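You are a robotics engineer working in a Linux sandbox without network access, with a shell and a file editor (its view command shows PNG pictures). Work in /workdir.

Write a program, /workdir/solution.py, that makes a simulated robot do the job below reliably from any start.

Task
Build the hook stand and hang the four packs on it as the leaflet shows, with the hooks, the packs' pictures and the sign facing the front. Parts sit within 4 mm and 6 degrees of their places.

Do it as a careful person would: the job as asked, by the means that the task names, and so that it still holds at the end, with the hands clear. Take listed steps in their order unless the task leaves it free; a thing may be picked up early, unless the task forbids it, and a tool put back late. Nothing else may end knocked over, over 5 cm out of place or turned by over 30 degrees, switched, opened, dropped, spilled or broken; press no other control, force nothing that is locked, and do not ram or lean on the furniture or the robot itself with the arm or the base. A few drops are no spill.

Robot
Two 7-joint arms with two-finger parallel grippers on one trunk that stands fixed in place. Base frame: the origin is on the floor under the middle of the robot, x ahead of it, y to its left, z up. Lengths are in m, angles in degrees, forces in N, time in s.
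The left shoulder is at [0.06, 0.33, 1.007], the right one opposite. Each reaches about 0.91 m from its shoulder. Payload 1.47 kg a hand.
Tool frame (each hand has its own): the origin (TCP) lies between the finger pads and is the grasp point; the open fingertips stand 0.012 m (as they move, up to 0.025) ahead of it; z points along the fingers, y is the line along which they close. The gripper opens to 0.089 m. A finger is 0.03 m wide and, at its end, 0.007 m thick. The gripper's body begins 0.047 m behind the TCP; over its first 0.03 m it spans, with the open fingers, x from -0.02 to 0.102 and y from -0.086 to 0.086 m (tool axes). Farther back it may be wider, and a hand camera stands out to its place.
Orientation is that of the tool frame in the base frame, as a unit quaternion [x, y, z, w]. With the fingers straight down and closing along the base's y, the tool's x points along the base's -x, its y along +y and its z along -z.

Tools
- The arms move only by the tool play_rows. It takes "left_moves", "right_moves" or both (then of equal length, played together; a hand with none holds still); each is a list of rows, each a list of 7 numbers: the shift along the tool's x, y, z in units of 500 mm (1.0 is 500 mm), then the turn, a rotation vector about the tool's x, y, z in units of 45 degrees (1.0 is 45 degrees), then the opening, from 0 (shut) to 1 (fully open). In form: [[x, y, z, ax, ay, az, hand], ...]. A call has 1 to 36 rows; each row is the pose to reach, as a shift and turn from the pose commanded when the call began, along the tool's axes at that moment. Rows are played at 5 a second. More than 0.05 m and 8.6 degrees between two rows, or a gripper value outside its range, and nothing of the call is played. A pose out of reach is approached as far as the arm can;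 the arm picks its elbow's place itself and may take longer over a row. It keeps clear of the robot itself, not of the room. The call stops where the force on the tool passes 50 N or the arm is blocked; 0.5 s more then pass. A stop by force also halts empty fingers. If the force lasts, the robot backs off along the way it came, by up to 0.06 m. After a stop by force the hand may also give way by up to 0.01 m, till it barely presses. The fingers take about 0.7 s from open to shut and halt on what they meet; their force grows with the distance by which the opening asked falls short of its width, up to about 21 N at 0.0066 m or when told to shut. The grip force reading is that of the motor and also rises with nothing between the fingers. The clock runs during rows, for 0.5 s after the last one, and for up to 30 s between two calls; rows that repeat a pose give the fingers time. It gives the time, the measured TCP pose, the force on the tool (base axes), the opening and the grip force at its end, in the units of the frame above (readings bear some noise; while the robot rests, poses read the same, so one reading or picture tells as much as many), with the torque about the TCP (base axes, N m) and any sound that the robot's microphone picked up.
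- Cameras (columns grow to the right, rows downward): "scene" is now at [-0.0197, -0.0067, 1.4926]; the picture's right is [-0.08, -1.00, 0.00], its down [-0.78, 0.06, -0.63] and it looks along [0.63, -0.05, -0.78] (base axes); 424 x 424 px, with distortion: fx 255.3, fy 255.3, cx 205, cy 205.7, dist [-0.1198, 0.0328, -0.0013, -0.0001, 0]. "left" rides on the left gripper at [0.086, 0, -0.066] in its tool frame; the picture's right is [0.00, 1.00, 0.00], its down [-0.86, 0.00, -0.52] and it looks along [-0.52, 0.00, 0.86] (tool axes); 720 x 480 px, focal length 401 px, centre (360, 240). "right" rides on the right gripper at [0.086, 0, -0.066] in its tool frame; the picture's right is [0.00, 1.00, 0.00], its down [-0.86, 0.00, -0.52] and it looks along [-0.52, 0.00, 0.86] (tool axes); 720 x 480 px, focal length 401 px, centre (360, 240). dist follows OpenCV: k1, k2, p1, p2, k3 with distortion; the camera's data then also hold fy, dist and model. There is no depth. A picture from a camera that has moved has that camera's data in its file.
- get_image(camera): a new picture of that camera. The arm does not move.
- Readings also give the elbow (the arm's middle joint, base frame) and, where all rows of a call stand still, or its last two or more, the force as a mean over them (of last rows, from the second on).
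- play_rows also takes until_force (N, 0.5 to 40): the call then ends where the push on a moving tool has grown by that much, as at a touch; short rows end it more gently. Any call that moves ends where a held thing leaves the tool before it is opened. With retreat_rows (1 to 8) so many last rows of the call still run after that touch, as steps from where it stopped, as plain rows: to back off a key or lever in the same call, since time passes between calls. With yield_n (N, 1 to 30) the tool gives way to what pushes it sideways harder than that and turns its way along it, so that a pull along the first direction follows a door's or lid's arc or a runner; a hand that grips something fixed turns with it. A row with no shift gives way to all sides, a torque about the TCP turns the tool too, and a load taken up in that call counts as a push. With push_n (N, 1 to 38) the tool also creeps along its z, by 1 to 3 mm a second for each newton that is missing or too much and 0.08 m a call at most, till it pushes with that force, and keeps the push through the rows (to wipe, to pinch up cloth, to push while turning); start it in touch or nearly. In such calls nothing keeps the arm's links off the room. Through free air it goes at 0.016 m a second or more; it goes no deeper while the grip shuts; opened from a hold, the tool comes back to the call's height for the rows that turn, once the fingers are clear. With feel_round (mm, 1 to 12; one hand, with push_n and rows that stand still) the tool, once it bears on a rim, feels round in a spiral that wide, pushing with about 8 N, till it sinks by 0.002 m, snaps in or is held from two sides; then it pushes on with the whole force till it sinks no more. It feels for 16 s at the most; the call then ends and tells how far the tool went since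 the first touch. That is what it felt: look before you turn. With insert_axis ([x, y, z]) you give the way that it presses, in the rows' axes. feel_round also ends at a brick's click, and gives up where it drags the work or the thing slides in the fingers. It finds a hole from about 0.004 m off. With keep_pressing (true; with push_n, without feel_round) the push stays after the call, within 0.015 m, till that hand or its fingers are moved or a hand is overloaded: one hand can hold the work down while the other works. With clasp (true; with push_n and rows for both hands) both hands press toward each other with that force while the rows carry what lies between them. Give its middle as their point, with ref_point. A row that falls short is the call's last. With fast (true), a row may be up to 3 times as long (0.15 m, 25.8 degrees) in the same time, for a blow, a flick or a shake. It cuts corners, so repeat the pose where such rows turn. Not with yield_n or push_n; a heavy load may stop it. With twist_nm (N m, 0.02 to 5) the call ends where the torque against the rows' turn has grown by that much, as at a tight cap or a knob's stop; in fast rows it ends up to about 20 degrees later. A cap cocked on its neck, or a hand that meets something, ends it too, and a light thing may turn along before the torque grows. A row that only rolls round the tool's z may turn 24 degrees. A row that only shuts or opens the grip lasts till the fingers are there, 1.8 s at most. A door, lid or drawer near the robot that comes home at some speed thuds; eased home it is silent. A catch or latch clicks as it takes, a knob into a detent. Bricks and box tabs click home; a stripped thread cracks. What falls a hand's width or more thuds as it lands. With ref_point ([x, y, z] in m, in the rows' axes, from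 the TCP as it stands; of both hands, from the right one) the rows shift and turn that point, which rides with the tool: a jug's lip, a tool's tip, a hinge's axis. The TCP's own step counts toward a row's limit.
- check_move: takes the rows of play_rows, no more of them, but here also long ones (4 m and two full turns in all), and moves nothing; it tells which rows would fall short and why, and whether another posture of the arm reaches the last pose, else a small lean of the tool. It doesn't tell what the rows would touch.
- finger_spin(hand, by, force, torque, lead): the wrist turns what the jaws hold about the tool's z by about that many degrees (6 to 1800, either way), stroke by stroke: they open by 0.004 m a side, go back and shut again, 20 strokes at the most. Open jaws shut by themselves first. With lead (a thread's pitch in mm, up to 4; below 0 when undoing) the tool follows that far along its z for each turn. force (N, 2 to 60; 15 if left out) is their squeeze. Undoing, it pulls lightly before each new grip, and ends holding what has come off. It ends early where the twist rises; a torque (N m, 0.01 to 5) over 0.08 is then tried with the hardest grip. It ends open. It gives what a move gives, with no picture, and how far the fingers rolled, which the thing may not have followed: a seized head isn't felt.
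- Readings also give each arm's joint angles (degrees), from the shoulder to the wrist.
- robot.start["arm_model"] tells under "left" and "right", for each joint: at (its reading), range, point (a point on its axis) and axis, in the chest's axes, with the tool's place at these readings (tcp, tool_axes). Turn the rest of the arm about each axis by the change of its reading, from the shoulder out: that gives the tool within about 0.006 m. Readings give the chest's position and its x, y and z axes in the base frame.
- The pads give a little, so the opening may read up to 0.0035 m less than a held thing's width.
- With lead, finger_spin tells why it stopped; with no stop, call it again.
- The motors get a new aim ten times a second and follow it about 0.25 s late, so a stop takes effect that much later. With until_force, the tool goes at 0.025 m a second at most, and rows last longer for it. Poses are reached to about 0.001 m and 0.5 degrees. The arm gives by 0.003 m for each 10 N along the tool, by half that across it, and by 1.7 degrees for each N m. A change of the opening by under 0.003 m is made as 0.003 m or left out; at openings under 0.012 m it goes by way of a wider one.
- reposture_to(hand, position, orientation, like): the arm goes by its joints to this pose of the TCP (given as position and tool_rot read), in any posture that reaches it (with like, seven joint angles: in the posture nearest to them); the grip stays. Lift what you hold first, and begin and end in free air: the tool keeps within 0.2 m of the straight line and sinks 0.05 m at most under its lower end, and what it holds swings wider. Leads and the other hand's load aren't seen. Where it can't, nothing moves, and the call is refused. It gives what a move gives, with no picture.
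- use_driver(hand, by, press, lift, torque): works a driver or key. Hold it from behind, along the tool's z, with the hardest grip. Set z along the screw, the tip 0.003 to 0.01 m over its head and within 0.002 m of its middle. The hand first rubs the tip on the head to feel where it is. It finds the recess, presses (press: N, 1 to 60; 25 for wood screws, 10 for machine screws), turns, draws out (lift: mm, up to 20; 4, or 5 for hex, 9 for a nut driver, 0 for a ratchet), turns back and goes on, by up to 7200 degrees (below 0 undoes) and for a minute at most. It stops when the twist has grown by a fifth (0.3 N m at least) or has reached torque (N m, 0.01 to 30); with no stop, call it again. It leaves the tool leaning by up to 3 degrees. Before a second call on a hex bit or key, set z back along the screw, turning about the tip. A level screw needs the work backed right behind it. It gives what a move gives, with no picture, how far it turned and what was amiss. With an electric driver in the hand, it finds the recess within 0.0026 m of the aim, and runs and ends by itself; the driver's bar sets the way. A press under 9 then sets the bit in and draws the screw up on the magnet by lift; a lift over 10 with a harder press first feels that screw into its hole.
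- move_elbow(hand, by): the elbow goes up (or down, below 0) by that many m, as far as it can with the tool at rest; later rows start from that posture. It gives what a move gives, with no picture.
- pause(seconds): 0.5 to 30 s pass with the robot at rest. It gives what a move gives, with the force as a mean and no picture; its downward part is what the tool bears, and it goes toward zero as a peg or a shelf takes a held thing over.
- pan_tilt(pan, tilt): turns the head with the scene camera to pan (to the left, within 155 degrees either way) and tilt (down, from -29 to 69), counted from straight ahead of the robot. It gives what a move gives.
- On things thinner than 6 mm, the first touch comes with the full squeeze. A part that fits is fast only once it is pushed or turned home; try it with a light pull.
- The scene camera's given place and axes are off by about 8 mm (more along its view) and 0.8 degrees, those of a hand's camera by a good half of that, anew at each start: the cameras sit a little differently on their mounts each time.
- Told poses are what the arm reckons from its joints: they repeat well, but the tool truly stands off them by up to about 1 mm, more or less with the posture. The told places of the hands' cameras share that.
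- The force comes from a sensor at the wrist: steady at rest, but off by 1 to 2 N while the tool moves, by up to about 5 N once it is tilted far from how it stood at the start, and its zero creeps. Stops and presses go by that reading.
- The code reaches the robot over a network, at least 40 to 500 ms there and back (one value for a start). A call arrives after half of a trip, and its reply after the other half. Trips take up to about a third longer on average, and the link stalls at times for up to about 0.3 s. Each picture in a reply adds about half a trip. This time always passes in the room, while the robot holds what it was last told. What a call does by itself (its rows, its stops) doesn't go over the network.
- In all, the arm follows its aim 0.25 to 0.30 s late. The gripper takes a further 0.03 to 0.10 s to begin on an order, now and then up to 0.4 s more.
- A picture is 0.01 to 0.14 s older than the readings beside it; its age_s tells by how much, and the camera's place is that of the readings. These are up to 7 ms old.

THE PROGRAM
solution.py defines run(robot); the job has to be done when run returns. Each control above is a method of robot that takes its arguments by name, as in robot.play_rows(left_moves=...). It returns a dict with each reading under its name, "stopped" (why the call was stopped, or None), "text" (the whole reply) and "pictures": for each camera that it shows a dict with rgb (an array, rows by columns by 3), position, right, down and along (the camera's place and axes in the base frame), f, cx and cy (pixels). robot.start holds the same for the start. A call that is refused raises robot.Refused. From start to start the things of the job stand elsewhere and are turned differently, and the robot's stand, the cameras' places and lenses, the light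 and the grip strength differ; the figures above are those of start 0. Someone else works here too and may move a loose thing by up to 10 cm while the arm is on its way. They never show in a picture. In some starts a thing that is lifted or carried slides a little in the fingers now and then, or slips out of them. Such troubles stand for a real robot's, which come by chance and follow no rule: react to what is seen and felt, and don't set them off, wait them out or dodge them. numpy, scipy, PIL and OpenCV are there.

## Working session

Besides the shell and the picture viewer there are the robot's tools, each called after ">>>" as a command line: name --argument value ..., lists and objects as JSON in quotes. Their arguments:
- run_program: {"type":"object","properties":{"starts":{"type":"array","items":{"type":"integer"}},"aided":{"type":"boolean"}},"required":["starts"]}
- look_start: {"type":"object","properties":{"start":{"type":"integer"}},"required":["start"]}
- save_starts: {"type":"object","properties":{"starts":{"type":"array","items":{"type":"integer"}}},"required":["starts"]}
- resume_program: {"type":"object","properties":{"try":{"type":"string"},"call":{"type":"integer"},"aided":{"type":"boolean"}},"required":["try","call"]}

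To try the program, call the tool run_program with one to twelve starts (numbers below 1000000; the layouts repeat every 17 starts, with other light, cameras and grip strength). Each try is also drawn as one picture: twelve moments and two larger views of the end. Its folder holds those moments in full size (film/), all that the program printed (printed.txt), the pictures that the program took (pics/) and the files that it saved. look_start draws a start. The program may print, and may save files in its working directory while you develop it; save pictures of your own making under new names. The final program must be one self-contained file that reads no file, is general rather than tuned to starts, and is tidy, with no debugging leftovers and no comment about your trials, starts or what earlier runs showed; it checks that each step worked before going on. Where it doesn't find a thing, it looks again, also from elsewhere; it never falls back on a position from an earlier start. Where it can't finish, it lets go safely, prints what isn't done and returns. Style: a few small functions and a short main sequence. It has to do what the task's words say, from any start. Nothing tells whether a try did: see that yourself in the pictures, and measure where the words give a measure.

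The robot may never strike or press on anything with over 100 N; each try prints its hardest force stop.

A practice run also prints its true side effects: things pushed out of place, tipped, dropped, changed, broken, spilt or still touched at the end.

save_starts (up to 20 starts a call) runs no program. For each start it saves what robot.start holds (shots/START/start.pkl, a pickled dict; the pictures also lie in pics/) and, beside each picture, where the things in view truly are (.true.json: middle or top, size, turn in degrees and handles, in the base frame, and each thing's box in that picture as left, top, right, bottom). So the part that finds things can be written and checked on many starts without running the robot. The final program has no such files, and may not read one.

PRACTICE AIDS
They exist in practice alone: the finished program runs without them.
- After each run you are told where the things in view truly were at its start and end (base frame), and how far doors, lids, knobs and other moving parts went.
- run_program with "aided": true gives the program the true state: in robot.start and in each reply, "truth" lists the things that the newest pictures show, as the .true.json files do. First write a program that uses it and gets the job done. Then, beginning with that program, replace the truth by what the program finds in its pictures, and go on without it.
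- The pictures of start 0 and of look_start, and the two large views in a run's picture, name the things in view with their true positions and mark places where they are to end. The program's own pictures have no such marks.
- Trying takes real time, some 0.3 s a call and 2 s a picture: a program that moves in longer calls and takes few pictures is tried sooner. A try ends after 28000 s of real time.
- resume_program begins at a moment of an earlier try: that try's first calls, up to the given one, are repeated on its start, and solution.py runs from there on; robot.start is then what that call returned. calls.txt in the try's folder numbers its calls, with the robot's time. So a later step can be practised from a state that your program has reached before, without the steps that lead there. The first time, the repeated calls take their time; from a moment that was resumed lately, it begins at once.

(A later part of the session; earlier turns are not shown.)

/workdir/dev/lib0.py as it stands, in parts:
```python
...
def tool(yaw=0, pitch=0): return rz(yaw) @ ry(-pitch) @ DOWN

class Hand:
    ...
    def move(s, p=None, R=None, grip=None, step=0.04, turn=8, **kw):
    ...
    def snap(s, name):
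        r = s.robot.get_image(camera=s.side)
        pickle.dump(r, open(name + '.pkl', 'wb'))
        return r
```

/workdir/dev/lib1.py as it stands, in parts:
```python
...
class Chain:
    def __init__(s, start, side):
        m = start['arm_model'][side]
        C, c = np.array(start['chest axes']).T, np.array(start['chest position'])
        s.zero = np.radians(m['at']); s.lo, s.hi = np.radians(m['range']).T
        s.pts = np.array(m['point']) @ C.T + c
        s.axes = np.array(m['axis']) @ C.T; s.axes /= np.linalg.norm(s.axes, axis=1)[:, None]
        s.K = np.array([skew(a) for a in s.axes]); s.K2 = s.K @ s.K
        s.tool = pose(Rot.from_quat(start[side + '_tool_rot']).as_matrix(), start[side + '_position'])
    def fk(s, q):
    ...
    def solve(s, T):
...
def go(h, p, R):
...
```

View /workdir/tmp/a.png

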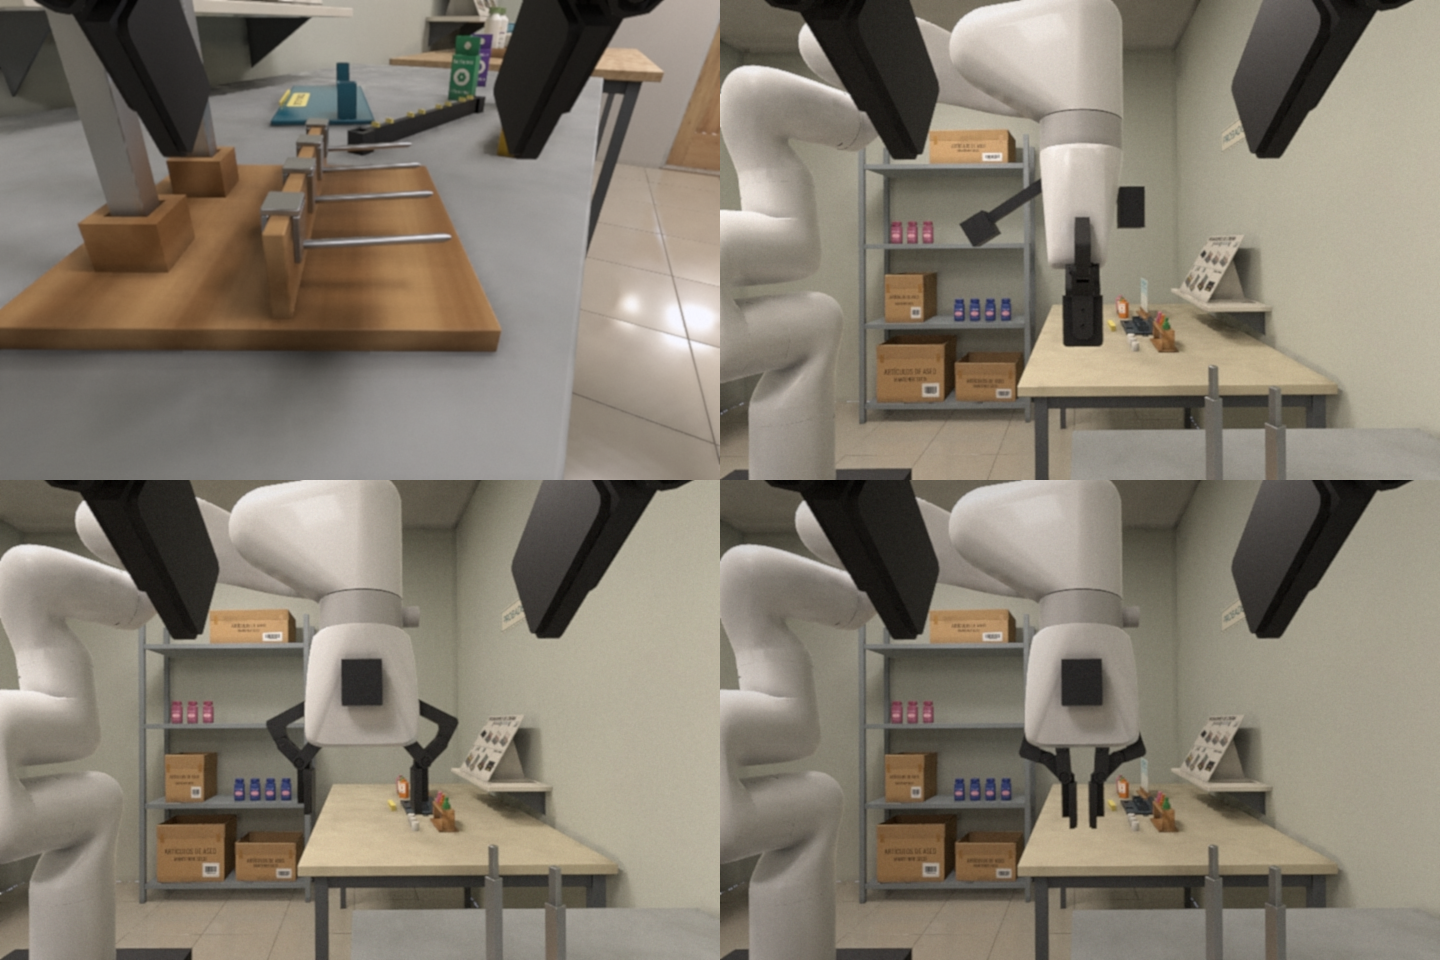

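```bash
cd /workdir; cat > dev/measure.py <<'EOF'
import numpy as np, cv2, pickle, glob, os, sys, json
from scipy.spatial.transform import Rotation as Rot
from scipy.optimize import least_squares
def pose(R=np.eye(3), p=(0,0,0)):
    T=np.eye(4); T[:3,:3]=R; T[:3,3]=p; return T
def twist(v): return pose(cv2.Rodrigues(np.array(v[3:],float))[0], v[:3])
def rz(a): return Rot.from_euler('z',a,degrees=True).as_matrix()
def ap(T,P): return P@T[:3,:3].T+T[:3,3]
inv=np.linalg.inv
def tube(x,y,o,i,z0,z1):
    return [[x-o,x-i,y-o,y+o,z0,z1],[x+i,x+o,y-o,y+o,z0,z1],[x-i,x+i,y-o,y-i,z0,z1],[x-i,x+i,y+i,y+o,z0,z1]]
D=dict(bt=6,sy=35,sx=135,so=12.5,si=8.5,lipx=50,lipy=62,lipz=12,ph=160,pp=5,pw=8,
 bo=9.6,bi=5.6,bh=20,bw=4,bz0=0,bz1=20,bx=135,gh=24,go=9.6,gi=5.6,gw=1.5,gz=6,gx=125.5,
 kh=72,kt=1.5,kz=85,kr=5,wt=12,ry=0,rw=4,rx=98,hy=60,ho=15,hi=10,hz=36,
 ot=3,of=7.5,ob=7.5,oi=4.5,ofz=21,obz=12,rz0=17,rz1=12,rr=2,bl=155,bd=65,bs=50)
def shapes(d):
    g=type('G',(),d)
    return dict(
    base=[[-g.bl,g.bl,-g.bd,g.bd,0,g.bt],[-g.lipx,g.lipx,-65,-g.lipy,g.bt,g.lipz]]+tube(-g.sx,g.sy,g.so,g.si,g.bt,g.bs)+tube(g.sx,g.sy,g.so,g.si,g.bt,g.bs),
    post=[[-g.pw,g.pw,-g.pw,g.pw,0,g.ph],[-g.pp,g.pp,-g.pp,g.pp,g.ph,202]],
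    bar=[[-g.bx+g.bo,g.bx-g.bo,-g.bw,g.bw,g.bz0,g.bz1]]+tube(-g.bx,0,g.bo,g.bi,0,g.bh)+tube(g.bx,0,g.bo,g.bi,0,g.bh),
    sign=[[-g.gx,g.gx,-g.gw,g.gw,g.gz,58]]+tube(-135,0,g.go,g.gi,0,g.gh)+tube(135,0,g.go,g.gi,0,g.gh),
    pack=[[-20,20,-12,12,0,g.kh],[-20,20,-g.kt,g.kt,g.kh,97]],
    board=[[-100,100,-100,100,0,g.wt],[-g.rx,g.rx,g.ry-g.rw,g.ry+g.rw,g.wt,50]]+tube(-45,g.hy,g.ho,g.hi,g.wt,g.hz)+tube(45,g.hy,g.ho,g.hi,g.wt,g.hz),
    hook=[[-9,9,-g.of,g.ob,0,g.ot],[-9,9,-g.of,-g.oi,-g.ofz,0],[-9,9,g.oi,g.ob,-g.obz,0]])
def extras(k,d):
    if k=='pack':
        a=np.linspace(0,2*np.pi,24,endpoint=False); z=0*a
        P=np.c_[d['kr']*np.cos(a),z-d['kt'],d['kz']+d['kr']*np.sin(a)]; P=np.vstack([P[:12],(P*[1,-1,1])[12:]])
        return P/1000,np.c_[-np.sin(a),z,np.cos(a)],z
    if k=='hook':
        t=np.tile(np.linspace(.05,.9,15),2)[:,None]; A=np.array([0,-7.5,-d['rz0']]);B=np.array([0,-68,-d['rz1']])
        return (A+t*(B-A))/1000,np.tile((B-A)/np.linalg.norm(B-A),(30,1)),np.repeat([1,-1],15)*d['rr']/1000
    return np.zeros((0,3)),np.zeros((0,3)),np.zeros(0)
def inside(B,P): return ((P[:,None]>B[:,:,0])&(P[:,None]<B[:,:,1])).all(2).any(1)
def sample(B):
    I,W,Dd=[],[],[]
    for i,b in enumerate(B):
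        for a in range(3):
            n=int(np.clip((b[a,1]-b[a,0])/.002,1,40)); u,v=(a+1)%3,(a+2)%3
            for su in (0,1):
                for sv in (0,1):
                    w=np.zeros((n,3)); w[:,a]=(np.arange(n)+1)/(n+1); w[:,u]=su; w[:,v]=sv
                    P=b[:,0]+w*(b[:,1]-b[:,0]); e=np.eye(3)*3e-4
                    c=sum(inside(B,P+x*e[u]+y*e[v]).astype(int) for x in(-1,1) for y in(-1,1))
                    for k in np.nonzero(c%2)[0]: I.append(i);W.append(w[k]);Dd.append(np.eye(3)[a])
    return np.array(I),np.array(W),np.array(Dd)
def blocked(B,P,c):
    d=c-P; d=d/np.linalg.norm(d,axis=1)[:,None]+1e-12
    t=(B[None]-P[:,None,:,None])/d[:,None,:,None]
    a=np.maximum(t.min(3).max(2),0); b=t.max(3).min(2)
    return ((b-a>2e-4)&(a<np.linalg.norm(c-P,axis=1)[:,None])).any(1)
run='runs/005_start0'
views=[]
for f in sorted(glob.glob(run+'/*.pkl'))+[f'runs/004_start0/{n}.pkl' for n in 'base3 bar1 bar3 sign1 sign2 pack1 pack2 pack3 hook1 hook2 post1 post2'.split()]:
    n=os.path.basename(f)[:-4]+('' if run in f else '_')
    if n[:3] in('gri','own'): continue
    r=pickle.load(open(f,'rb')); s,p=list(r['pictures'].items())[0]
    views.append(dict(n=n,s=s,rgb=p['rgb'],img=cv2.GaussianBlur(p['rgb'].astype('f4'),(0,0),.7),T=pose(Rot.from_matrix(np.array([p['right'],p['down'],p['along']]).T).as_matrix(),p['position']),f=p['f']))
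objs=[]
for t in json.load(open('shots/0/pics/000_scene.true.json'))['things']:
    k=t['name'].split()[-1]; T=pose(rz(t['yaw']),t['centre'][:2]+[t['foot_top_z'][0]])
    if k=='hook': T=T@pose(p=[0,.0305,0]); T[2,3]=.79
    objs.append(dict(k=k,T=T))
names=list(D); x=np.r_[np.zeros(16),np.zeros(6*len(objs)),np.zeros(6*len(views)),[D[k] for k in names]]
o0=16; v0=o0+6*len(objs); d0=v0+6*len(views)
sig=np.r_[[.006]*3,[.012]*3,.02,.03,[.006]*3,[.012]*3,.02,.03,np.concatenate([[.001,.001,.0001,.0001,.0001,.01] if o['k'] not in('post','hook') else [.002,.002,.0002,.03,.03,.02] for o in objs]),np.tile([.0004]*3+[.001]*3,len(views)),[3]*len(names)]
x0=x.copy()
BX=lambda d:{k:np.array(v).reshape(-1,3,2)/1000 for k,v in shapes(d).items()}
def pts(k,d,B,S):
    I,W,Dd=S[k]; b=B[k][I]; P=b[:,:,0]+W*(b[:,:,1]-b[:,:,0]); e=extras(k,d)
    return np.vstack([P,e[0]]),np.vstack([Dd,e[1]]),np.r_[np.zeros(len(P)),e[2]]
def cam(x,j):
    v=views[j]; c=x[:8] if v['s']=='left' else x[8:16]
    return v['T']@twist(c[:6])@twist(x[v0+6*j:v0+6*j+6]),v['f']*(1+c[6]),c[7]
def proj(X,f,k):
    u=X[:,:2]/X[:,2:]; return u*(1+k*(u*u).sum(1)[:,None])*f+[359.5,239.5]
for it,rad in enumerate([14,10,7,5,4,3,3,2.5,2.5]):
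    d=dict(zip(names,x[d0:])); B=BX(d); S={k:sample(b) for k,b in B.items()}; M=[]
    OT=[o['T']@twist(x[o0+6*i:o0+6*i+6]) for i,o in enumerate(objs)]
    for j,v in enumerate(views):
        C,f,k1=cam(x,j); v['draw']=[]
        for i,o in enumerate(objs):
            P,Dd,R=pts(o['k'],d,B,S); A=inv(C)@OT[i]; X=ap(A,P)
            if X[:,2].min()>.42 : continue
            u=proj(X,f,k1); t=proj(ap(A,P+Dd*1e-4),f,k1)-u; t/=np.linalg.norm(t,axis=1)[:,None]; n=t[:,::-1]*[1,-1]
            u=u+n*(R*f/X[:,2])[:,None]
            ok=(X[:,2]>.03)&(u[:,0]>15)&(u[:,0]<705)&(u[:,1]>15)&(u[:,1]<465)&~((u[:,1]>310)&(abs(u[:,0]-360)>120))
            W=ap(OT[i],P)
            for i2,o2 in enumerate(objs):
                if ok.any(): Ti=inv(OT[i2]); ok[ok]&=~blocked(B[o2['k']],ap(Ti,W[ok]),ap(Ti,C[:3,3]))
            idx=np.nonzero(ok)[0]
            if not len(idx): continue
            u,t,n=u[idx],t[idx],n[idx]; v['draw'].append(u)
            s=np.arange(-rad-1,rad+1.01,.5); G=0
            for a in(-1.5,0,1.5):
                m=(u[:,None]+t[:,None]*a+n[:,None]*s[:,None]).astype('f4'); G=G+cv2.remap(v['img'],m[...,0],m[...,1],cv2.INTER_CUBIC)/3
            g=np.linalg.norm(G[:,2:]-G[:,:-2],axis=2); s=s[1:-1]
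            pk=(g[:,1:-1]>=g[:,2:])&(g[:,1:-1]>g[:,:-2])
            sc=np.minimum(g[:,1:-1],15)*pk*np.exp(-(s[1:-1]/rad)**2); b=sc.argmax(1)+1; r=np.arange(len(b))
            off=s[b]+.25*(g[r,b-1]-g[r,b+1])/(g[r,b-1]+g[r,b+1]-2*g[r,b]-1e-6); good=(g[r,b]>4)&(sc.max(1)>0)
            M.append((j,i,idx[good],n[good],(u+n*off[:,None])[good]))
    def res(x):
        d=dict(zip(names,x[d0:])); B=BX(d); PP={k:pts(k,d,B,S) for k in B}; out=[]
        OT=[o['T']@twist(x[o0+6*i:o0+6*i+6]) for i,o in enumerate(objs)]; Cs=[cam(x,j) for j in range(len(views))]; Ci=[inv(c[0]) for c in Cs]
        for j,i,idx,n,q in M:
            P,_,R=PP[objs[i]['k']]; X=ap(Ci[j]@OT[i],P[idx]); out.append(((proj(X,*Cs[j][1:])-q)*n).sum(1)+R[idx]*Cs[j][1]/X[:,2])
        return np.concatenate(out)
    r=res(x); J=np.array([(res(x+np.eye(len(x))[k]*sig[k]*1e-3)-r)*1e3 for k in range(len(x))]).T
    dx=np.zeros(len(x))
    for _ in range(15):
        e=r+J@dx; w=1/(1+(e/(rad/5))**2)**2/ (rad/2)**2
        dx=np.linalg.solve(J.T@(J*w[:,None])+np.eye(len(x)),-J.T@(w*r)-(x-x0)/sig)
    x=x+dx*sig; print(rad,len(r),np.median(abs(res(x))).round(3))
np.set_printoptions(suppress=True,linewidth=150)
print((x[:16]*1000).round(1).reshape(2,8)); print({k:round(float(v),2) for k,v in zip(names,x[d0:])})
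for i,o in enumerate(objs): print(o['k'],(x[o0+6*i:o0+6*i+6]*1000).round(1))
print('view std',(x[v0:d0].reshape(-1,6).std(0)*1000).round(2))
for v in views:
    im=cv2.resize(v['rgb'][...,::-1],None,fx=3,fy=3,interpolation=cv2.INTER_CUBIC)
    for u in v['draw']:
        for p in u: cv2.circle(im,tuple(int(round(a)) for a in p*3+1),1,(0,255,0),-1)
    cv2.imwrite(f"tmp/ov_{v['n']}.png",im[::-1,::-1])
pickle.dump(dict(x=x,cams={v['n']:cam(x,j) for j,v in enumerate(views)},objs=[(o['k'],o['T']@twist(x[o0+6*i:o0+6*i+6])) for i,o in enumerate(objs)]),open('tmp/meas.pkl','wb'))
EOF
time python3 dev/measure.py
```

```text
14 31253 0.905
10 32673 0.467
7 30785 0.411
5 31345 0.357
4 30127 0.34
3 31536 0.311
3 30692 0.309
2.5 31171 0.293
2.5 30418 0.299
[[ -0.9  -3.9  -8.6 -11.8  -7.7  -3.    0.3  -1.4]
 [  1.8  -0.3  -5.6  -3.5  -3.7   6.    1.5   2. ]]
{'bt': 6.61, 'sy': 30.13, 'sx': 135.21, 'so': 12.19, 'si': 9.45, 'lipx': 51.1, 'lipy': 60.68, 'lipz': 12.97, 'ph': 158.66, 'pp': 4.67, 'pw': 7.73, 'bo': 9.54, 'bi': 5.26, 'bh': 21.63, 'bw': 3.92, 'bz0': 0.47, 'bz1': 21.07, 'bx': 135.1, 'gh': 27.92, 'go': 9.67, 'gi': 5.34, 'gw': 1.76, 'gz': 8.47, 'gx': 125.23, 'kh': 69.9, 'kt': 0.91, 'kz': 84.27, 'kr': 5.16, 'wt': 11.08, 'ry': -3.19, 'rw': 5.11, 'rx': 100.76, 'hy': 60.27, 'ho': 17.03, 'hi': 9.81, 'hz': 36.45, 'ot': 2.21, 'of': 6.98, 'ob': 7.76, 'oi': 5.91, 'ofz': 20.97, 'obz': 11.08, 'rz0': 16.09, 'rz1': 12.21, 'rr': 1.56, 'bl': 155.03, 'bd': 64.84, 'bs': 49.57}
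base [ 0.1 -0.   0.1 -0.  -0.  -2.4]
post [-1.2  0.  -0.   1.2  1.2  1. ]
post [ -1.3   0.3  -0.1  -0.8   2.3 -15.4]
bar [-0.1  0.4 -0.  -0.   0.   4.3]
hook [ -0.   -0.5   0.1  23.1 -15.2 -16.5]
hook [ -0.8  -0.2   0.1  35.3 -10.1  -6.2]
hook [-0.4 -0.1  0.1 31.2 -0.6 -1.2]
hook [-0.4  0.   0.  18.1  9.8  5.1]
pack [-0.2 -0.7 -0.   0.  -0.  -0.4]
pack [ 0.2  0.3  0.   0.   0.  -3.3]
pack [-0.5  0.  -0.   0.   0.   2.2]
pack [ 0.4  0.4 -0.   0.   0.   0.8]
sign [-0.4  0.  -0.1  0.  -0.  -4.4]
board [-1.  -0.3  0.1  0.   0.  -5.8]
view std [0.38 0.44 0.32 0.74 0.97 0.55]
real	1m10.985s
user	1m27.817s
sys	0m4.163s
```

```bash
cd /workdir; cat > dev/crop.py <<'EOF'
import cv2,numpy as np,sys
# name:cx,cy in 720x480 upright coords
T=[]
for a in sys.argv[1:]:
    n,c=a.split(':'); x,y=[int(v)*3 for v in c.split(',')]
    im=cv2.copyMakeBorder(cv2.imread(f'tmp/ov_{n}.png'),300,300,300,300,0)[y+100:y+500,x+50:x+550]
    T.append((255*(im/255.)**.7).astype('u1'))
while len(T)%3: T.append(T[0]*0)
cv2.imwrite('tmp/a.png',np.vstack([np.hstack(T[i:i+3]) for i in range(0,len(T),3)]))
EOF
python3 dev/crop.py sock0:360,240 base3_:350,270 bar0:360,240 bar3_:320,250 sign2_:320,260 post1:220,240 post2_:255,240 hook0:320,225 hook1:380,230
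```

```text
(no output)
```

View /workdir/tmp/a.png

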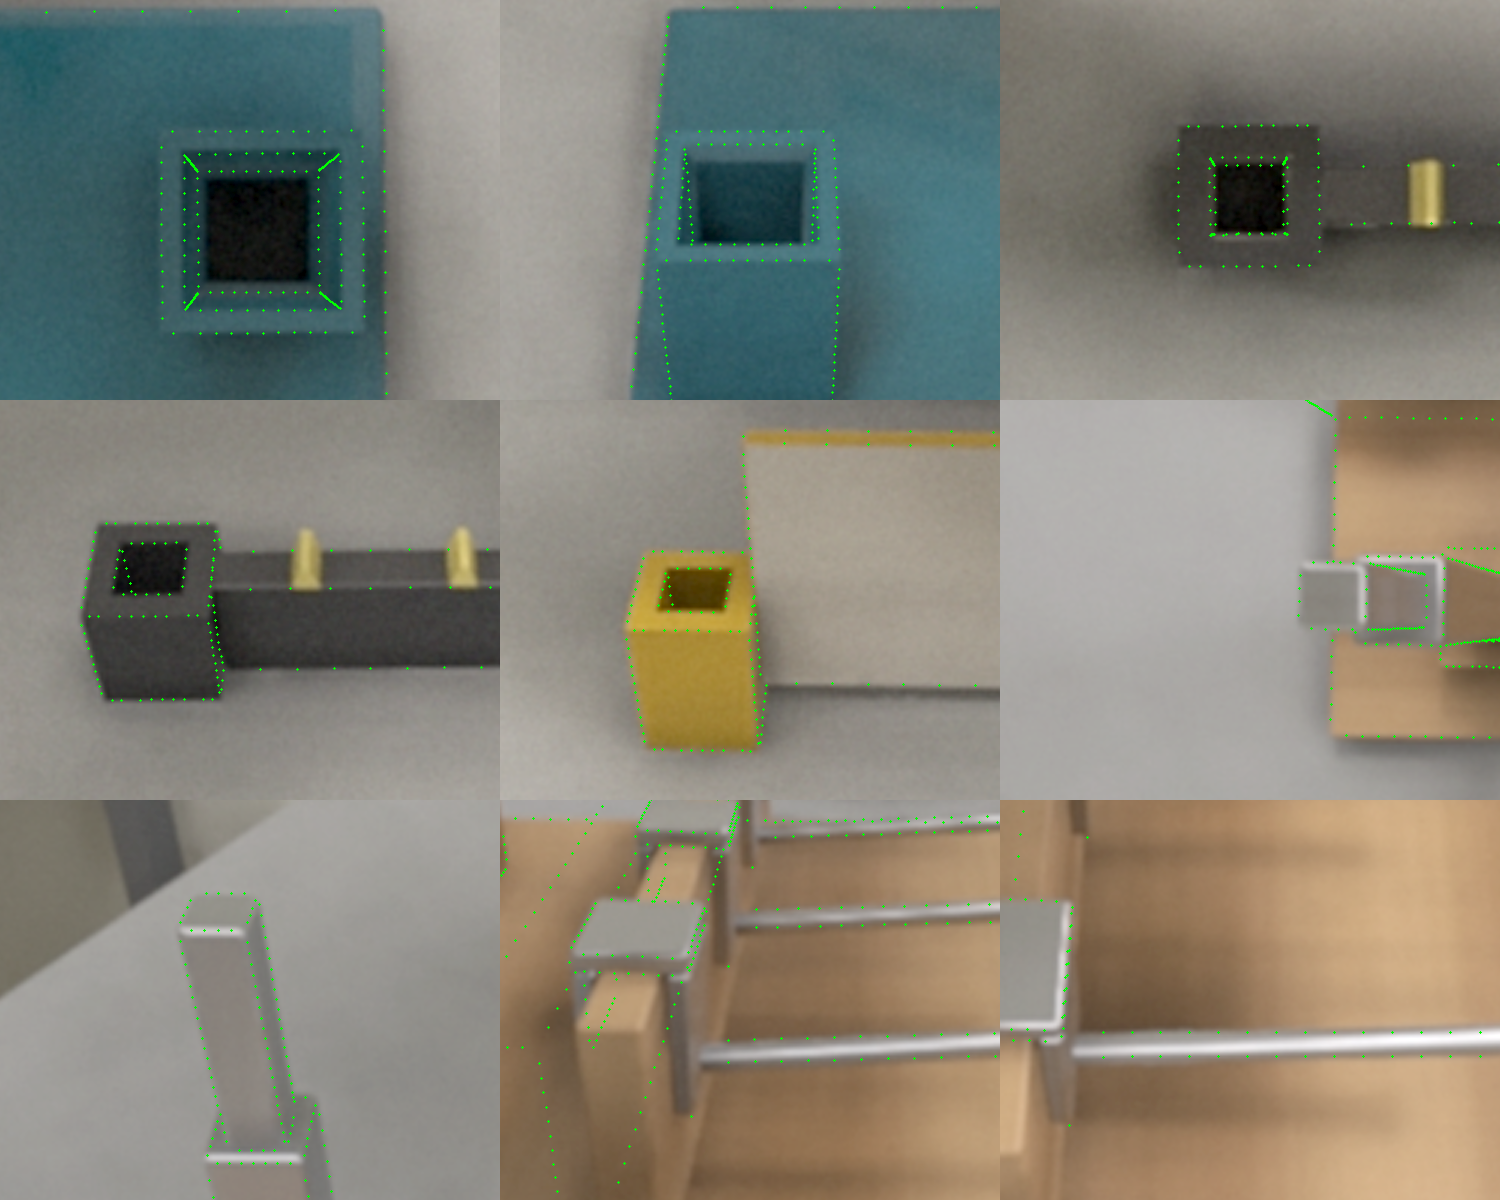

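```bash
cd /workdir; sed -i 's/ry=0,rw=4,rx=98/ry=-15,rw=4,rx=96/; s/sy=35/sy=30/; s/gh=24/gh=28/; s/gz=6/gz=8/; s/kh=72,kt=1.5/kh=70,kt=1/; s/bh=20/bh=22/; s/ho=15/ho=17/; s/si=8.5/si=9.7/; s/\[14,10,7,5,4,3,3,2.5,2.5\]/[14,10,6,4,3,2.5,2.5]/' dev/measure.py; python3 dev/measure.py | tail -18; cat > dev/ortho.py <<'EOF'
import cv2,numpy as np,pickle
M=pickle.load(open('tmp/meas.pkl','rb'))
def rgb(n):
    f=f'runs/004_start0/{n[:-1]}.pkl' if n[-1]=='_' else f'runs/005_start0/{n}.pkl'
    return list(pickle.load(open(f,'rb'))['pictures'].values())[0]['rgb']
def ortho(img,C,f,T,ax,lev,ur,vr,s,grid=10):
    u,v=np.meshgrid(np.arange(ur[0],ur[1],1/s),np.arange(vr[1],vr[0],-1/s))
    P=np.zeros(u.shape+(3,)); a=[i for i in range(3) if i!=ax]; P[...,a[0]]=u;P[...,a[1]]=v;P[...,ax]=lev
    A=np.linalg.inv(C)@T; X=P/1000@A[:3,:3].T+A[:3,3]; m=(X[...,:2]/X[...,2:]*f+[359.5,239.5]).astype('f4')
    im=cv2.remap(img,m[...,0],m[...,1],cv2.INTER_CUBIC)[...,::-1]; im=(255*(im/255.)**.7).astype('u1').copy()
    for x in range(-(-ur[0]//grid)*grid,ur[1],grid):
        c=int((x-ur[0])*s); cv2.line(im,(c,0),(c,8),(0,0,255)); cv2.putText(im,str(x),(c-10,20),0,.35,(0,0,255))
        for y in range(-(-vr[0]//grid)*grid,vr[1],grid): cv2.circle(im,(c,int((vr[1]-y)*s)),1,(0,0,255),-1)
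    for y in range(-(-vr[0]//grid)*grid,vr[1],grid): cv2.putText(im,str(y),(0,int((vr[1]-y)*s)+3),0,.35,(0,0,255))
    return im
def o(n,i,*a,**k): return ortho(rgb(n),M['cams'][n][0],M['cams'][n][1],M['objs'][i][1],*a,**k)
def stack(ims):
    w=max(i.shape[1] for i in ims); return np.vstack([cv2.copyMakeBorder(i,0,2,0,w-i.shape[1],0) for i in ims])
if __name__=='__main__':
    cv2.imwrite('tmp/a.png',stack([o('bar1',3,2,23,(-150,150),(-15,15),5),o('bar3_',3,1,4,(0,150),(-2,32),10),np.hstack([o('hook0',4,0,-9,(-15,15),(-25,8),12,grid=5),o('hook0',4,0,0,(-75,0),(-25,8),12,grid=5)]),o('rbase3',0,2,6,(-160,160),(-70,-25),4.5)]))
EOF
python3 dev/ortho.py
```

```text
[[ -0.9  -3.6  -9.1 -11.4  -7.6  -2.8   1.1  -1.1]
 [  1.7  -0.3  -5.7  -3.5  -3.6   6.    1.6   2.1]]
{'bt': 6.75, 'sy': 30.18, 'sx': 135.19, 'so': 12.19, 'si': 9.46, 'lipx': 51.14, 'lipy': 61.01, 'lipz': 12.81, 'ph': 158.92, 'pp': 4.67, 'pw': 7.73, 'bo': 9.53, 'bi': 5.26, 'bh': 21.69, 'bw': 3.93, 'bz0': 0.52, 'bz1': 21.12, 'bx': 135.09, 'gh': 27.96, 'go': 9.68, 'gi': 5.33, 'gw': 1.75, 'gz': 8.47, 'gx': 125.22, 'kh': 69.93, 'kt': 0.91, 'kz': 85.24, 'kr': 4.35, 'wt': 11.32, 'ry': -14.95, 'rw': 3.67, 'rx': 94.78, 'hy': 60.25, 'ho': 17.03, 'hi': 9.81, 'hz': 36.71, 'ot': 2.64, 'of': 7.31, 'ob': 7.44, 'oi': 4.45, 'ofz': 20.76, 'obz': 13.62, 'rz0': 15.69, 'rz1': 11.08, 'rr': 1.55, 'bl': 155.0, 'bd': 64.9, 'bs': 49.64}
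base [ 0.2 -0.1  0.1 -0.  -0.  -2.3]
post [-1.2  0.1  0.   2.3  1.6  1.1]
post [ -1.3   0.2  -0.   -0.8   2.6 -15.2]
bar [-0.1  0.4  0.  -0.   0.   4.1]
hook [  0.   -0.3   0.1  31.  -10.4 -13.6]
hook [-0.8  0.1  0.  45.1 -5.9 -6.2]
hook [-0.4  0.1  0.  38.9  4.5 -0.7]
hook [-0.4  0.1 -0.  30.5  7.1  5.8]
pack [-0.2 -0.7 -0.   0.  -0.  -0.4]
pack [ 0.3  0.3  0.   0.   0.  -3.7]
pack [-0.5 -0.  -0.   0.   0.   2.3]
pack [ 0.4  0.4 -0.   0.   0.   0.9]
sign [-0.4  0.  -0.1  0.  -0.  -4.4]
board [-1.  -0.3  0.   0.   0.  -6.1]
view std [0.39 0.44 0.32 0.76 0.95 0.57]
```

View /workdir/tmp/a.png

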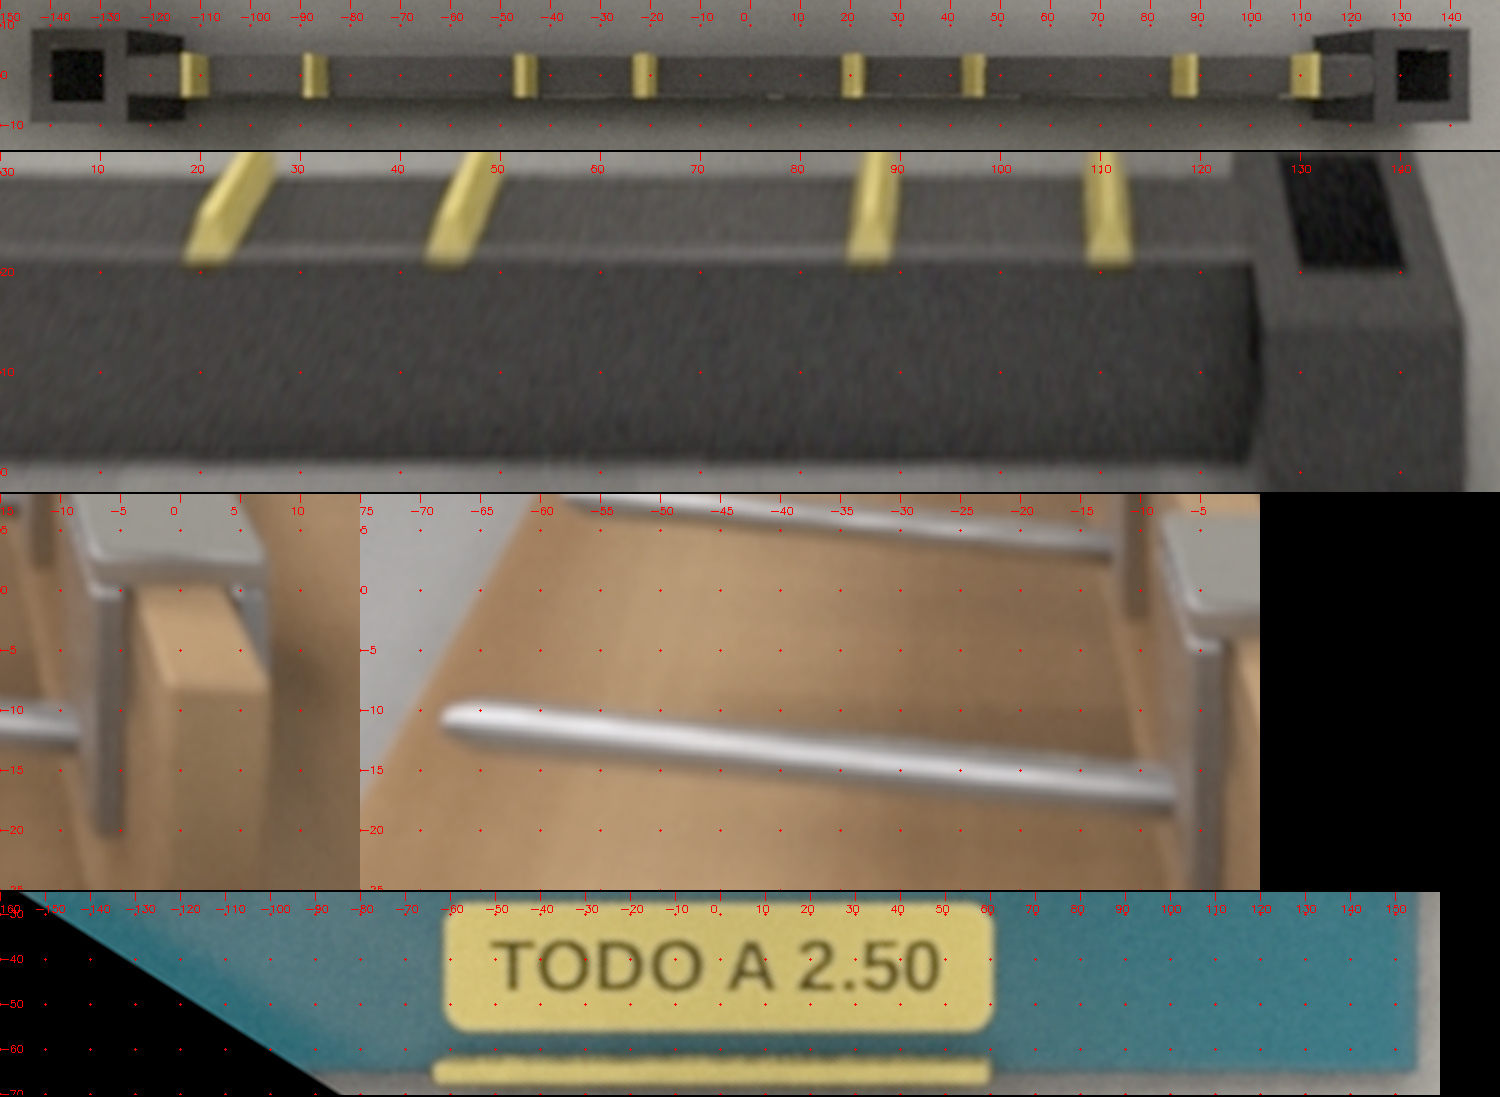

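```bash
cd /workdir; cat > tmp/l.py <<'EOF'
import sys; sys.path.insert(0,'dev')
from ortho import *
from scipy.spatial.transform import Rotation as Rot
def pose(R=np.eye(3), p=(0,0,0)):
    T=np.eye(4); T[:3,:3]=R; T[:3,3]=p; return T
def twist(v): return pose(cv2.Rodrigues(np.array(v[3:],float))[0], v[:3])
def told(p): return pose(Rot.from_matrix(np.array([p['right'],p['down'],p['along']]).T).as_matrix(),p['position'])
p=pickle.load(open('runs/003_start0/leaf2.pkl','rb'))['pictures']['right']
C=told(p)@twist(M['x'][8:14])
T=pose(Rot.from_euler('ZX',[-90,55],degrees=True).as_matrix(),[1.029,-.105,1.013])
a=ortho(p['rgb'],C,p['f'],T,2,3,(-220,220),(-170,170),1.8,grid=50)
im=p['rgb'][::-1,::-1].copy(); g=im.astype(int).sum(2); m=np.zeros(g.shape,'u1'); m[325:410,538:715]=g[325:410,538:715]<290
c=max(cv2.findContours(m,0,1)[0],key=cv2.contourArea); q=cv2.approxPolyDP(c,4,True)[:,0].astype('f4'); print(q)
ce=q.mean(0); q=q[np.argsort(np.arctan2(*(q-ce).T[::-1]))]
H=cv2.getPerspectiveTransform(q,np.float32([[0,0],[310,0],[310,130],[0,130]])*4+10)
b=cv2.warpPerspective(im,H,(1260,540),flags=cv2.INTER_CUBIC)[...,::-1]; b=(255*(b/255.)**.5).astype('u1')
for y in range(0,131,5): cv2.putText(b,str(65-y),(0,y*4+14),0,.35,(0,0,255)); [cv2.circle(b,(x,y*4+10),1,(0,0,255),-1) for x in range(50,1260,40)]
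ims=[]
s0=pickle.load(open('shots/0/start.pkl','rb'))
for side in('left','right'):
    TT=pose(Rot.from_quat(s0[side+'_tool_rot']).as_matrix(),s0[side+'_position']); MO=np.linalg.inv(TT)@told(s0['pictures'][side]); print(MO.round(4))
    MO=MO@twist(M['x'][:6] if side=='left' else M['x'][8:14])
    for n,w in ([('post2',88.8),('own2',40.4)] if side=='left' else [('pack2',88.8)]):
        ims.append(np.vstack([ortho(np.clip(rgb(n)*2.,0,255).astype('u1'),MO,400.7,np.eye(4),1,s*w/2,(-22,22),(-20,30),6,grid=5) for s in(-1,1)]))
f=np.hstack(ims); a=np.hstack([a[:f.shape[0]],f])
cv2.imwrite('tmp/a.png',stack([a,b]))
EOF
python3 tmp/l.py
```

```text
[[542. 337.]
 [552. 402.]
 [705. 402.]
 [687. 337.]]
[[ 1.000e-04 -8.559e-01 -5.171e-01  8.550e-02]
 [ 1.000e+00 -3.000e-04  8.000e-04 -6.000e-04]
 [-8.000e-04 -5.171e-01  8.559e-01 -6.650e-02]
 [ 0.000e+00  0.000e+00  0.000e+00  1.000e+00]]
[[ 1.900e-03 -8.565e-01 -5.161e-01  8.650e-02]
 [ 1.000e+00  1.600e-03  1.000e-03 -2.000e-04]
 [-0.000e+00 -5.161e-01  8.565e-01 -6.610e-02]
 [ 0.000e+00  0.000e+00  0.000e+00  1.000e+00]]
```

View /workdir/tmp/a.png

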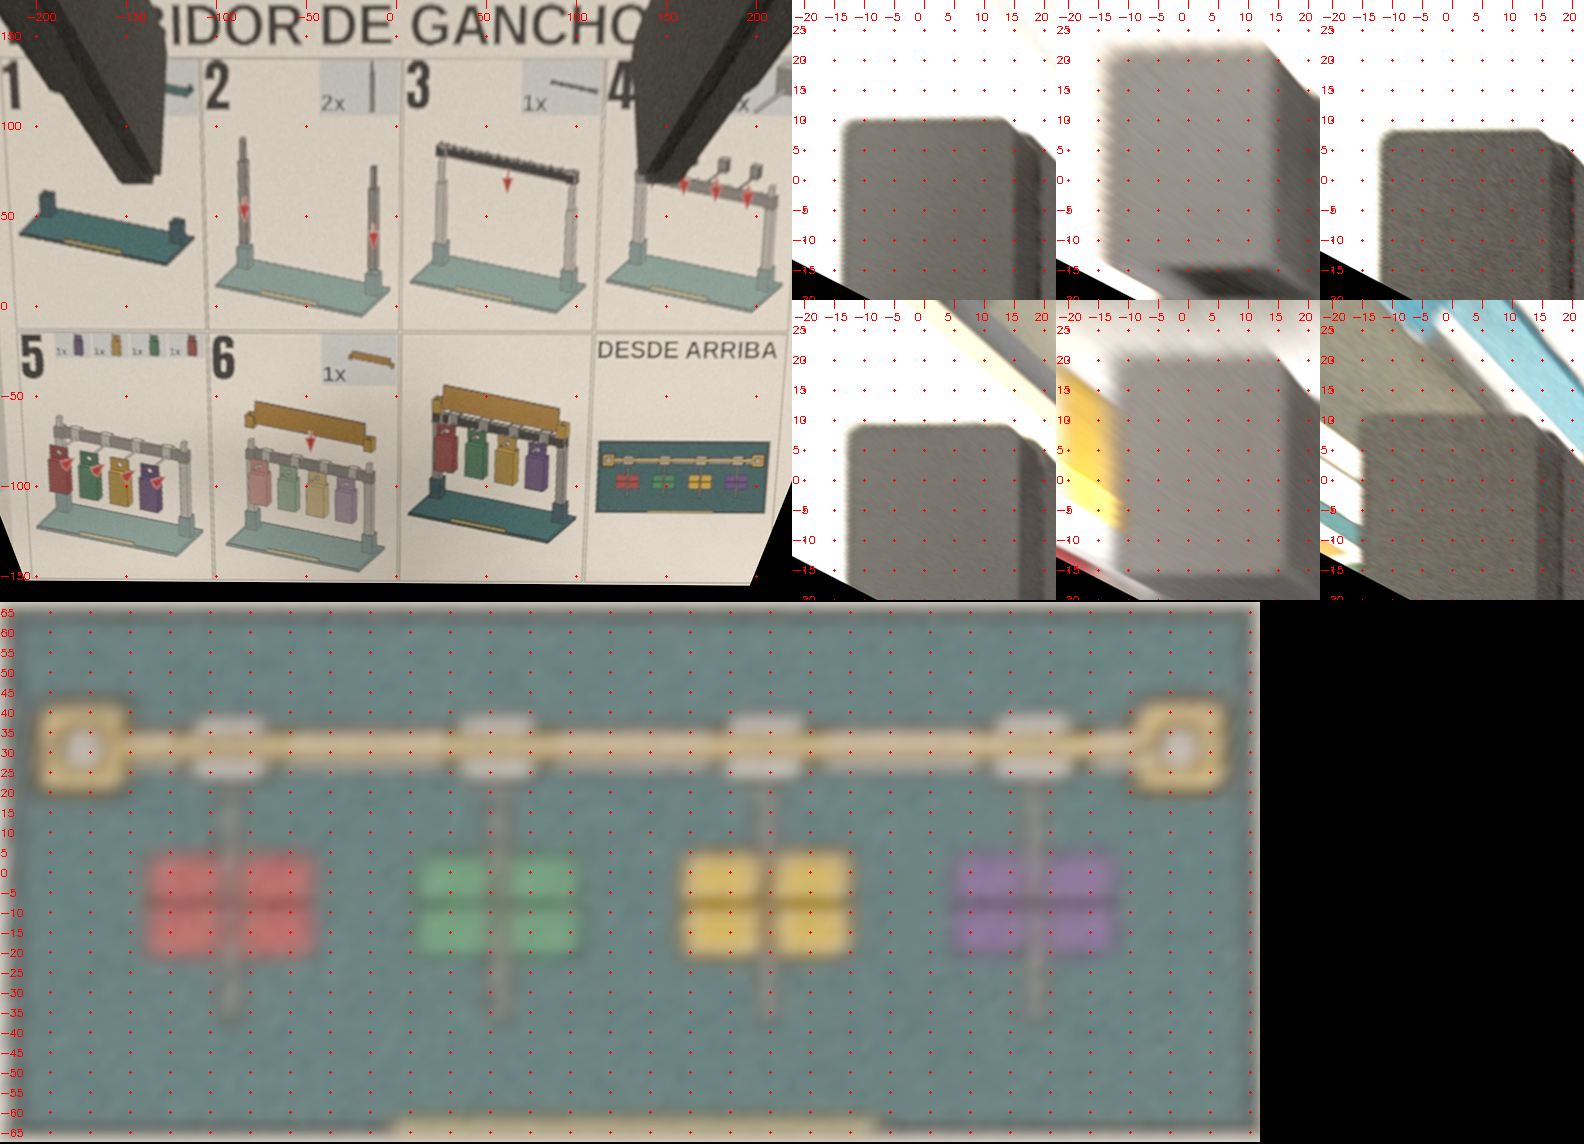

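```bash
cd /workdir; cat dev/lib0.py dev/lib1.py - > solution.py <<'EOF'
def tr(r, name): 
    return [t for t in r['truth'] if name in t['name']]
def run(robot):
    L, R = Hand(robot, 'left'), Hand(robot, 'right')
    for h in L, R: h.chain = Chain(robot.start, h.side)
    b = tr(robot.start, 'base')[0]
    go(L, [0.35, 0.55, 1.1], tool(180, 0))
    c = np.array(b['centre']); s = c + rz(b['yaw']) @ [.135, .03, 0]; s[2] = .78
    Q = tool(b['yaw'] - 90)
    go(R, s + [0, 0, .15], Q); R.move(s + [0, 0, .05], Q, grip=.6); R.move(s, Q, step=.01); R.move(grip=0)
    R.move(s + [0.05, 0, 0], Q, step=.01); print(tr(R.snap('a'), 'base'))
    p = s + [0.05, 0, 0]
    for dz in (.005, .015, .03, 0.001):
        r = R.move(p + [0, 0, dz], Q, step=.005); print(r['right_ft_torque'], tr(R.snap('b'), 'base'))
    c = c + [.05, 0, 0]
    for a in (10, 20, 30, 40, 50):
        r = R.move(c + rz(a) @ (p - c) + [a * .001, 0, 0.001], rz(a) @ Q, step=.01, turn=3); print(r['right_ft_torque'])
    print(tr(R.snap('c'), 'base'))
    R.move(grip=.6); R.move(R.p + [0, 0, .08])
    go(R, [0.35, -0.55, 1.1], tool(180, 0))
    robot.pan_tilt(pan=0, tilt=45); robot.get_image(camera='scene')
EOF
```

```text
(no output)
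```

>>> run_program --starts '[11]' --aided true

```text
start 11: the program ran to its end; ended at 34 s after 26 calls; force stops 2, the hardest at 79 N; side effects: none; picture: runs/006_start11/film.png
truly, at the start (base frame, m): stand base middle [0.575, -0.044, 0.765], turned -98.0 degrees; stand post middle [0.673, 0.314, 0.853], turned -90.0 degrees; stand post middle [0.674, 0.224, 0.853], turned -90.0 degrees; cross bar middle [0.444, 0.025, 0.753], turned -91.0 degrees; display hook middle [0.568, 0.341, 0.78], turned -90.0 degrees; display hook middle [0.568, 0.293, 0.78], turned -90.0 degrees; display hook middle [0.569, 0.245, 0.78], turned -90.0 degrees; display hook middle [0.569, 0.197, 0.78], turned -90.0 degrees; hair tie pack middle [0.457, -0.39, 0.788], turned -101.0 degrees; dental floss pack middle [0.572, -0.29, 0.788], turned 130.0 degrees; plaster pack middle [0.407, -0.261, 0.788], turned -135.0 degrees; lip balm pack middle [0.635, -0.297, 0.788], turned -83.0 degrees; offer sign middle [0.374, 0.022, 0.769], turned -85.0 degrees; parts board middle [0.614, 0.269, 0.765], turned -90.0 degrees
truly, at the end (base frame, m): stand base middle [0.638, -0.058, 0.765], turned -78.0 degrees; stand post middle [0.673, 0.314, 0.853], turned -90.0 degrees; stand post middle [0.674, 0.224, 0.853], turned -90.0 degrees; cross bar middle [0.444, 0.025, 0.753], turned -91.0 degrees; display hook middle [0.568, 0.341, 0.78], turned -90.0 degrees; display hook middle [0.568, 0.293, 0.78], turned -90.0 degrees; display hook middle [0.569, 0.245, 0.78], turned -90.0 degrees; display hook middle [0.569, 0.197, 0.78], turned -90.0 degrees; hair tie pack middle [0.457, -0.39, 0.788], turned -101.0 degrees; dental floss pack middle [0.572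, -0.29, 0.788], turned 130.0 degrees; plaster pack middle [0.407, -0.261, 0.788], turned -135.0 degrees; lip balm pack middle [0.635, -0.297, 0.788], turned -83.0 degrees; offer sign middle [0.374, 0.022, 0.769], turned -85.0 degrees
.0259 None [15.8, 36.9, -1.2, 96.9, -0.3, 46.5, 23.3]
[-0.25, 0.04, 0.38] [{'name': 'stand base', 'centre': [0.596, -0.044, 0.769], 'size': [0.31, 0.13, 0.05], 'yaw': -91.0, 'tilt': 2, 'foot_top_z': [0.74, 0.798]}]
right t 16.2 err [-0.5 -1.5  2.5] f [ -2.    2.1 -12.6] w 0.0275 None [15.8, 35.2, -1.4, 96.9, -0.6, 48.0, 23.3]
[-0.88, -0.09, 0.37] [{'name': 'stand base', 'centre': [0.598, -0.047, 0.777], 'size': [0.31, 0.13, 0.05], 'yaw': -92.0, 'tilt': 5, 'foot_top_z': [0.739, 0.816]}]
right t 17.6 err [ 2.1 -0.3  1.8] f [ -1.8   2.  -13.5] w 0.0301 None [14.7, 34.2, -0.5, 95.9, 0.8, 49.9, 21.7]
[-0.81, -0.06, 0.32] [{'name': 'stand base', 'centre': [0.599, -0.046, 0.784], 'size': [0.31, 0.13, 0.05], 'yaw': -92.0, 'tilt': 7, 'foot_top_z': [0.738, 0.829]}]
right t 19.9 err [ 5.2 -4.9  5.6] f [  0.2  -4.1 -11.3] w 0.0262 None [14.7, 36.6, -1.0, 96.7, 0.7, 46.1, 21.8]
[-0.7, -0.08, 0.29] [{'name': 'stand base', 'centre': [0.601, -0.049, 0.77], 'size': [0.31, 0.13, 0.05], 'yaw': -91.0, 'tilt': 2, 'foot_top_z': [0.739, 0.8]}]
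right t 21.5 err [-0.8  2.7 -0.5] f [  0.2  -3.3 -10.4] w 0.025 None [12.9, 42.8, 1.5, 86.9, -0.4, 49.9, 12.4]
[-0.36, -0.03, 0.2]
right t 23.0 err [-1.8  5.1 -1.2] f [ -1.5   3.8 -11.4] w 0.0243 None [12.0, 50.3, 3.3, 73.6, -2.2, 56.3, 4.1]
[-0.33, -0.19, -0.31]
right t 24.4 err [-22.  -11.6  -0.5] f [-40.7 -10.9  -7. ] w 0.0259 None [10.5, 51.3, 4.9, 72.4, -4.0, 55.1, -4.6]
[1.4, -3.76, -1.02]
right t 25.4 err [-50.  -29.    1.1] f [-3.7 -1.7 -7.8] w 0.0259 stopped in row 2 (right hand): the force on the tool passed its limit at 79 N (the readings are from after the stop); the commanded pose is now the measured one [10.4, 50.8, 4.8, 72.9, -4.4, 54.9, -5.2]
[0.12, -0.73, -0.05]
right t 26.9 err [-73.5 -52.3   0.8] f [ 0.  -1.9 -9.7] w 0.0259 stopped in row 5 (right hand): the force on the tool passed its limit at 77 N (the readings are from after the stop); the commanded pose is now the measured one [9.3, 50.7, 5.7, 73.2, -5.2, 54.4, -9.7]
[0.14, -0.4, -0.36]
[{'name': 'stand base', 'centre': [0.638, -0.058, 0.765], 'size': [0.31, 0.13, 0.05], 'yaw': -78.0, 'tilt': 0, 'foot_top_z': [0.74, 0.79]}]
right t 28.1 err [-1.1 -0.5  0.4] f [-5.9 -2.5 -1.2] w 0.0531 None [9.1, 51.5, 6.0, 71.5, -4.8, 56.5, -10.1]
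right t 29.2 err [1.4 1.2 0.4] f [-0.3  0.1 -0.2] w 0.0531 None [9.5, 46.6, 6.1, 66.4, -4.6, 66.7, -10.1]
right t 32.2 1.9 err [ 0.7 -0.2 -0.3] None [-37. -22.   0. 116.  -0.  85. -37.] [ 2. -0. -2.  0. -0. -0.  0.] fk [-0.7  0.  -0.1] []
```

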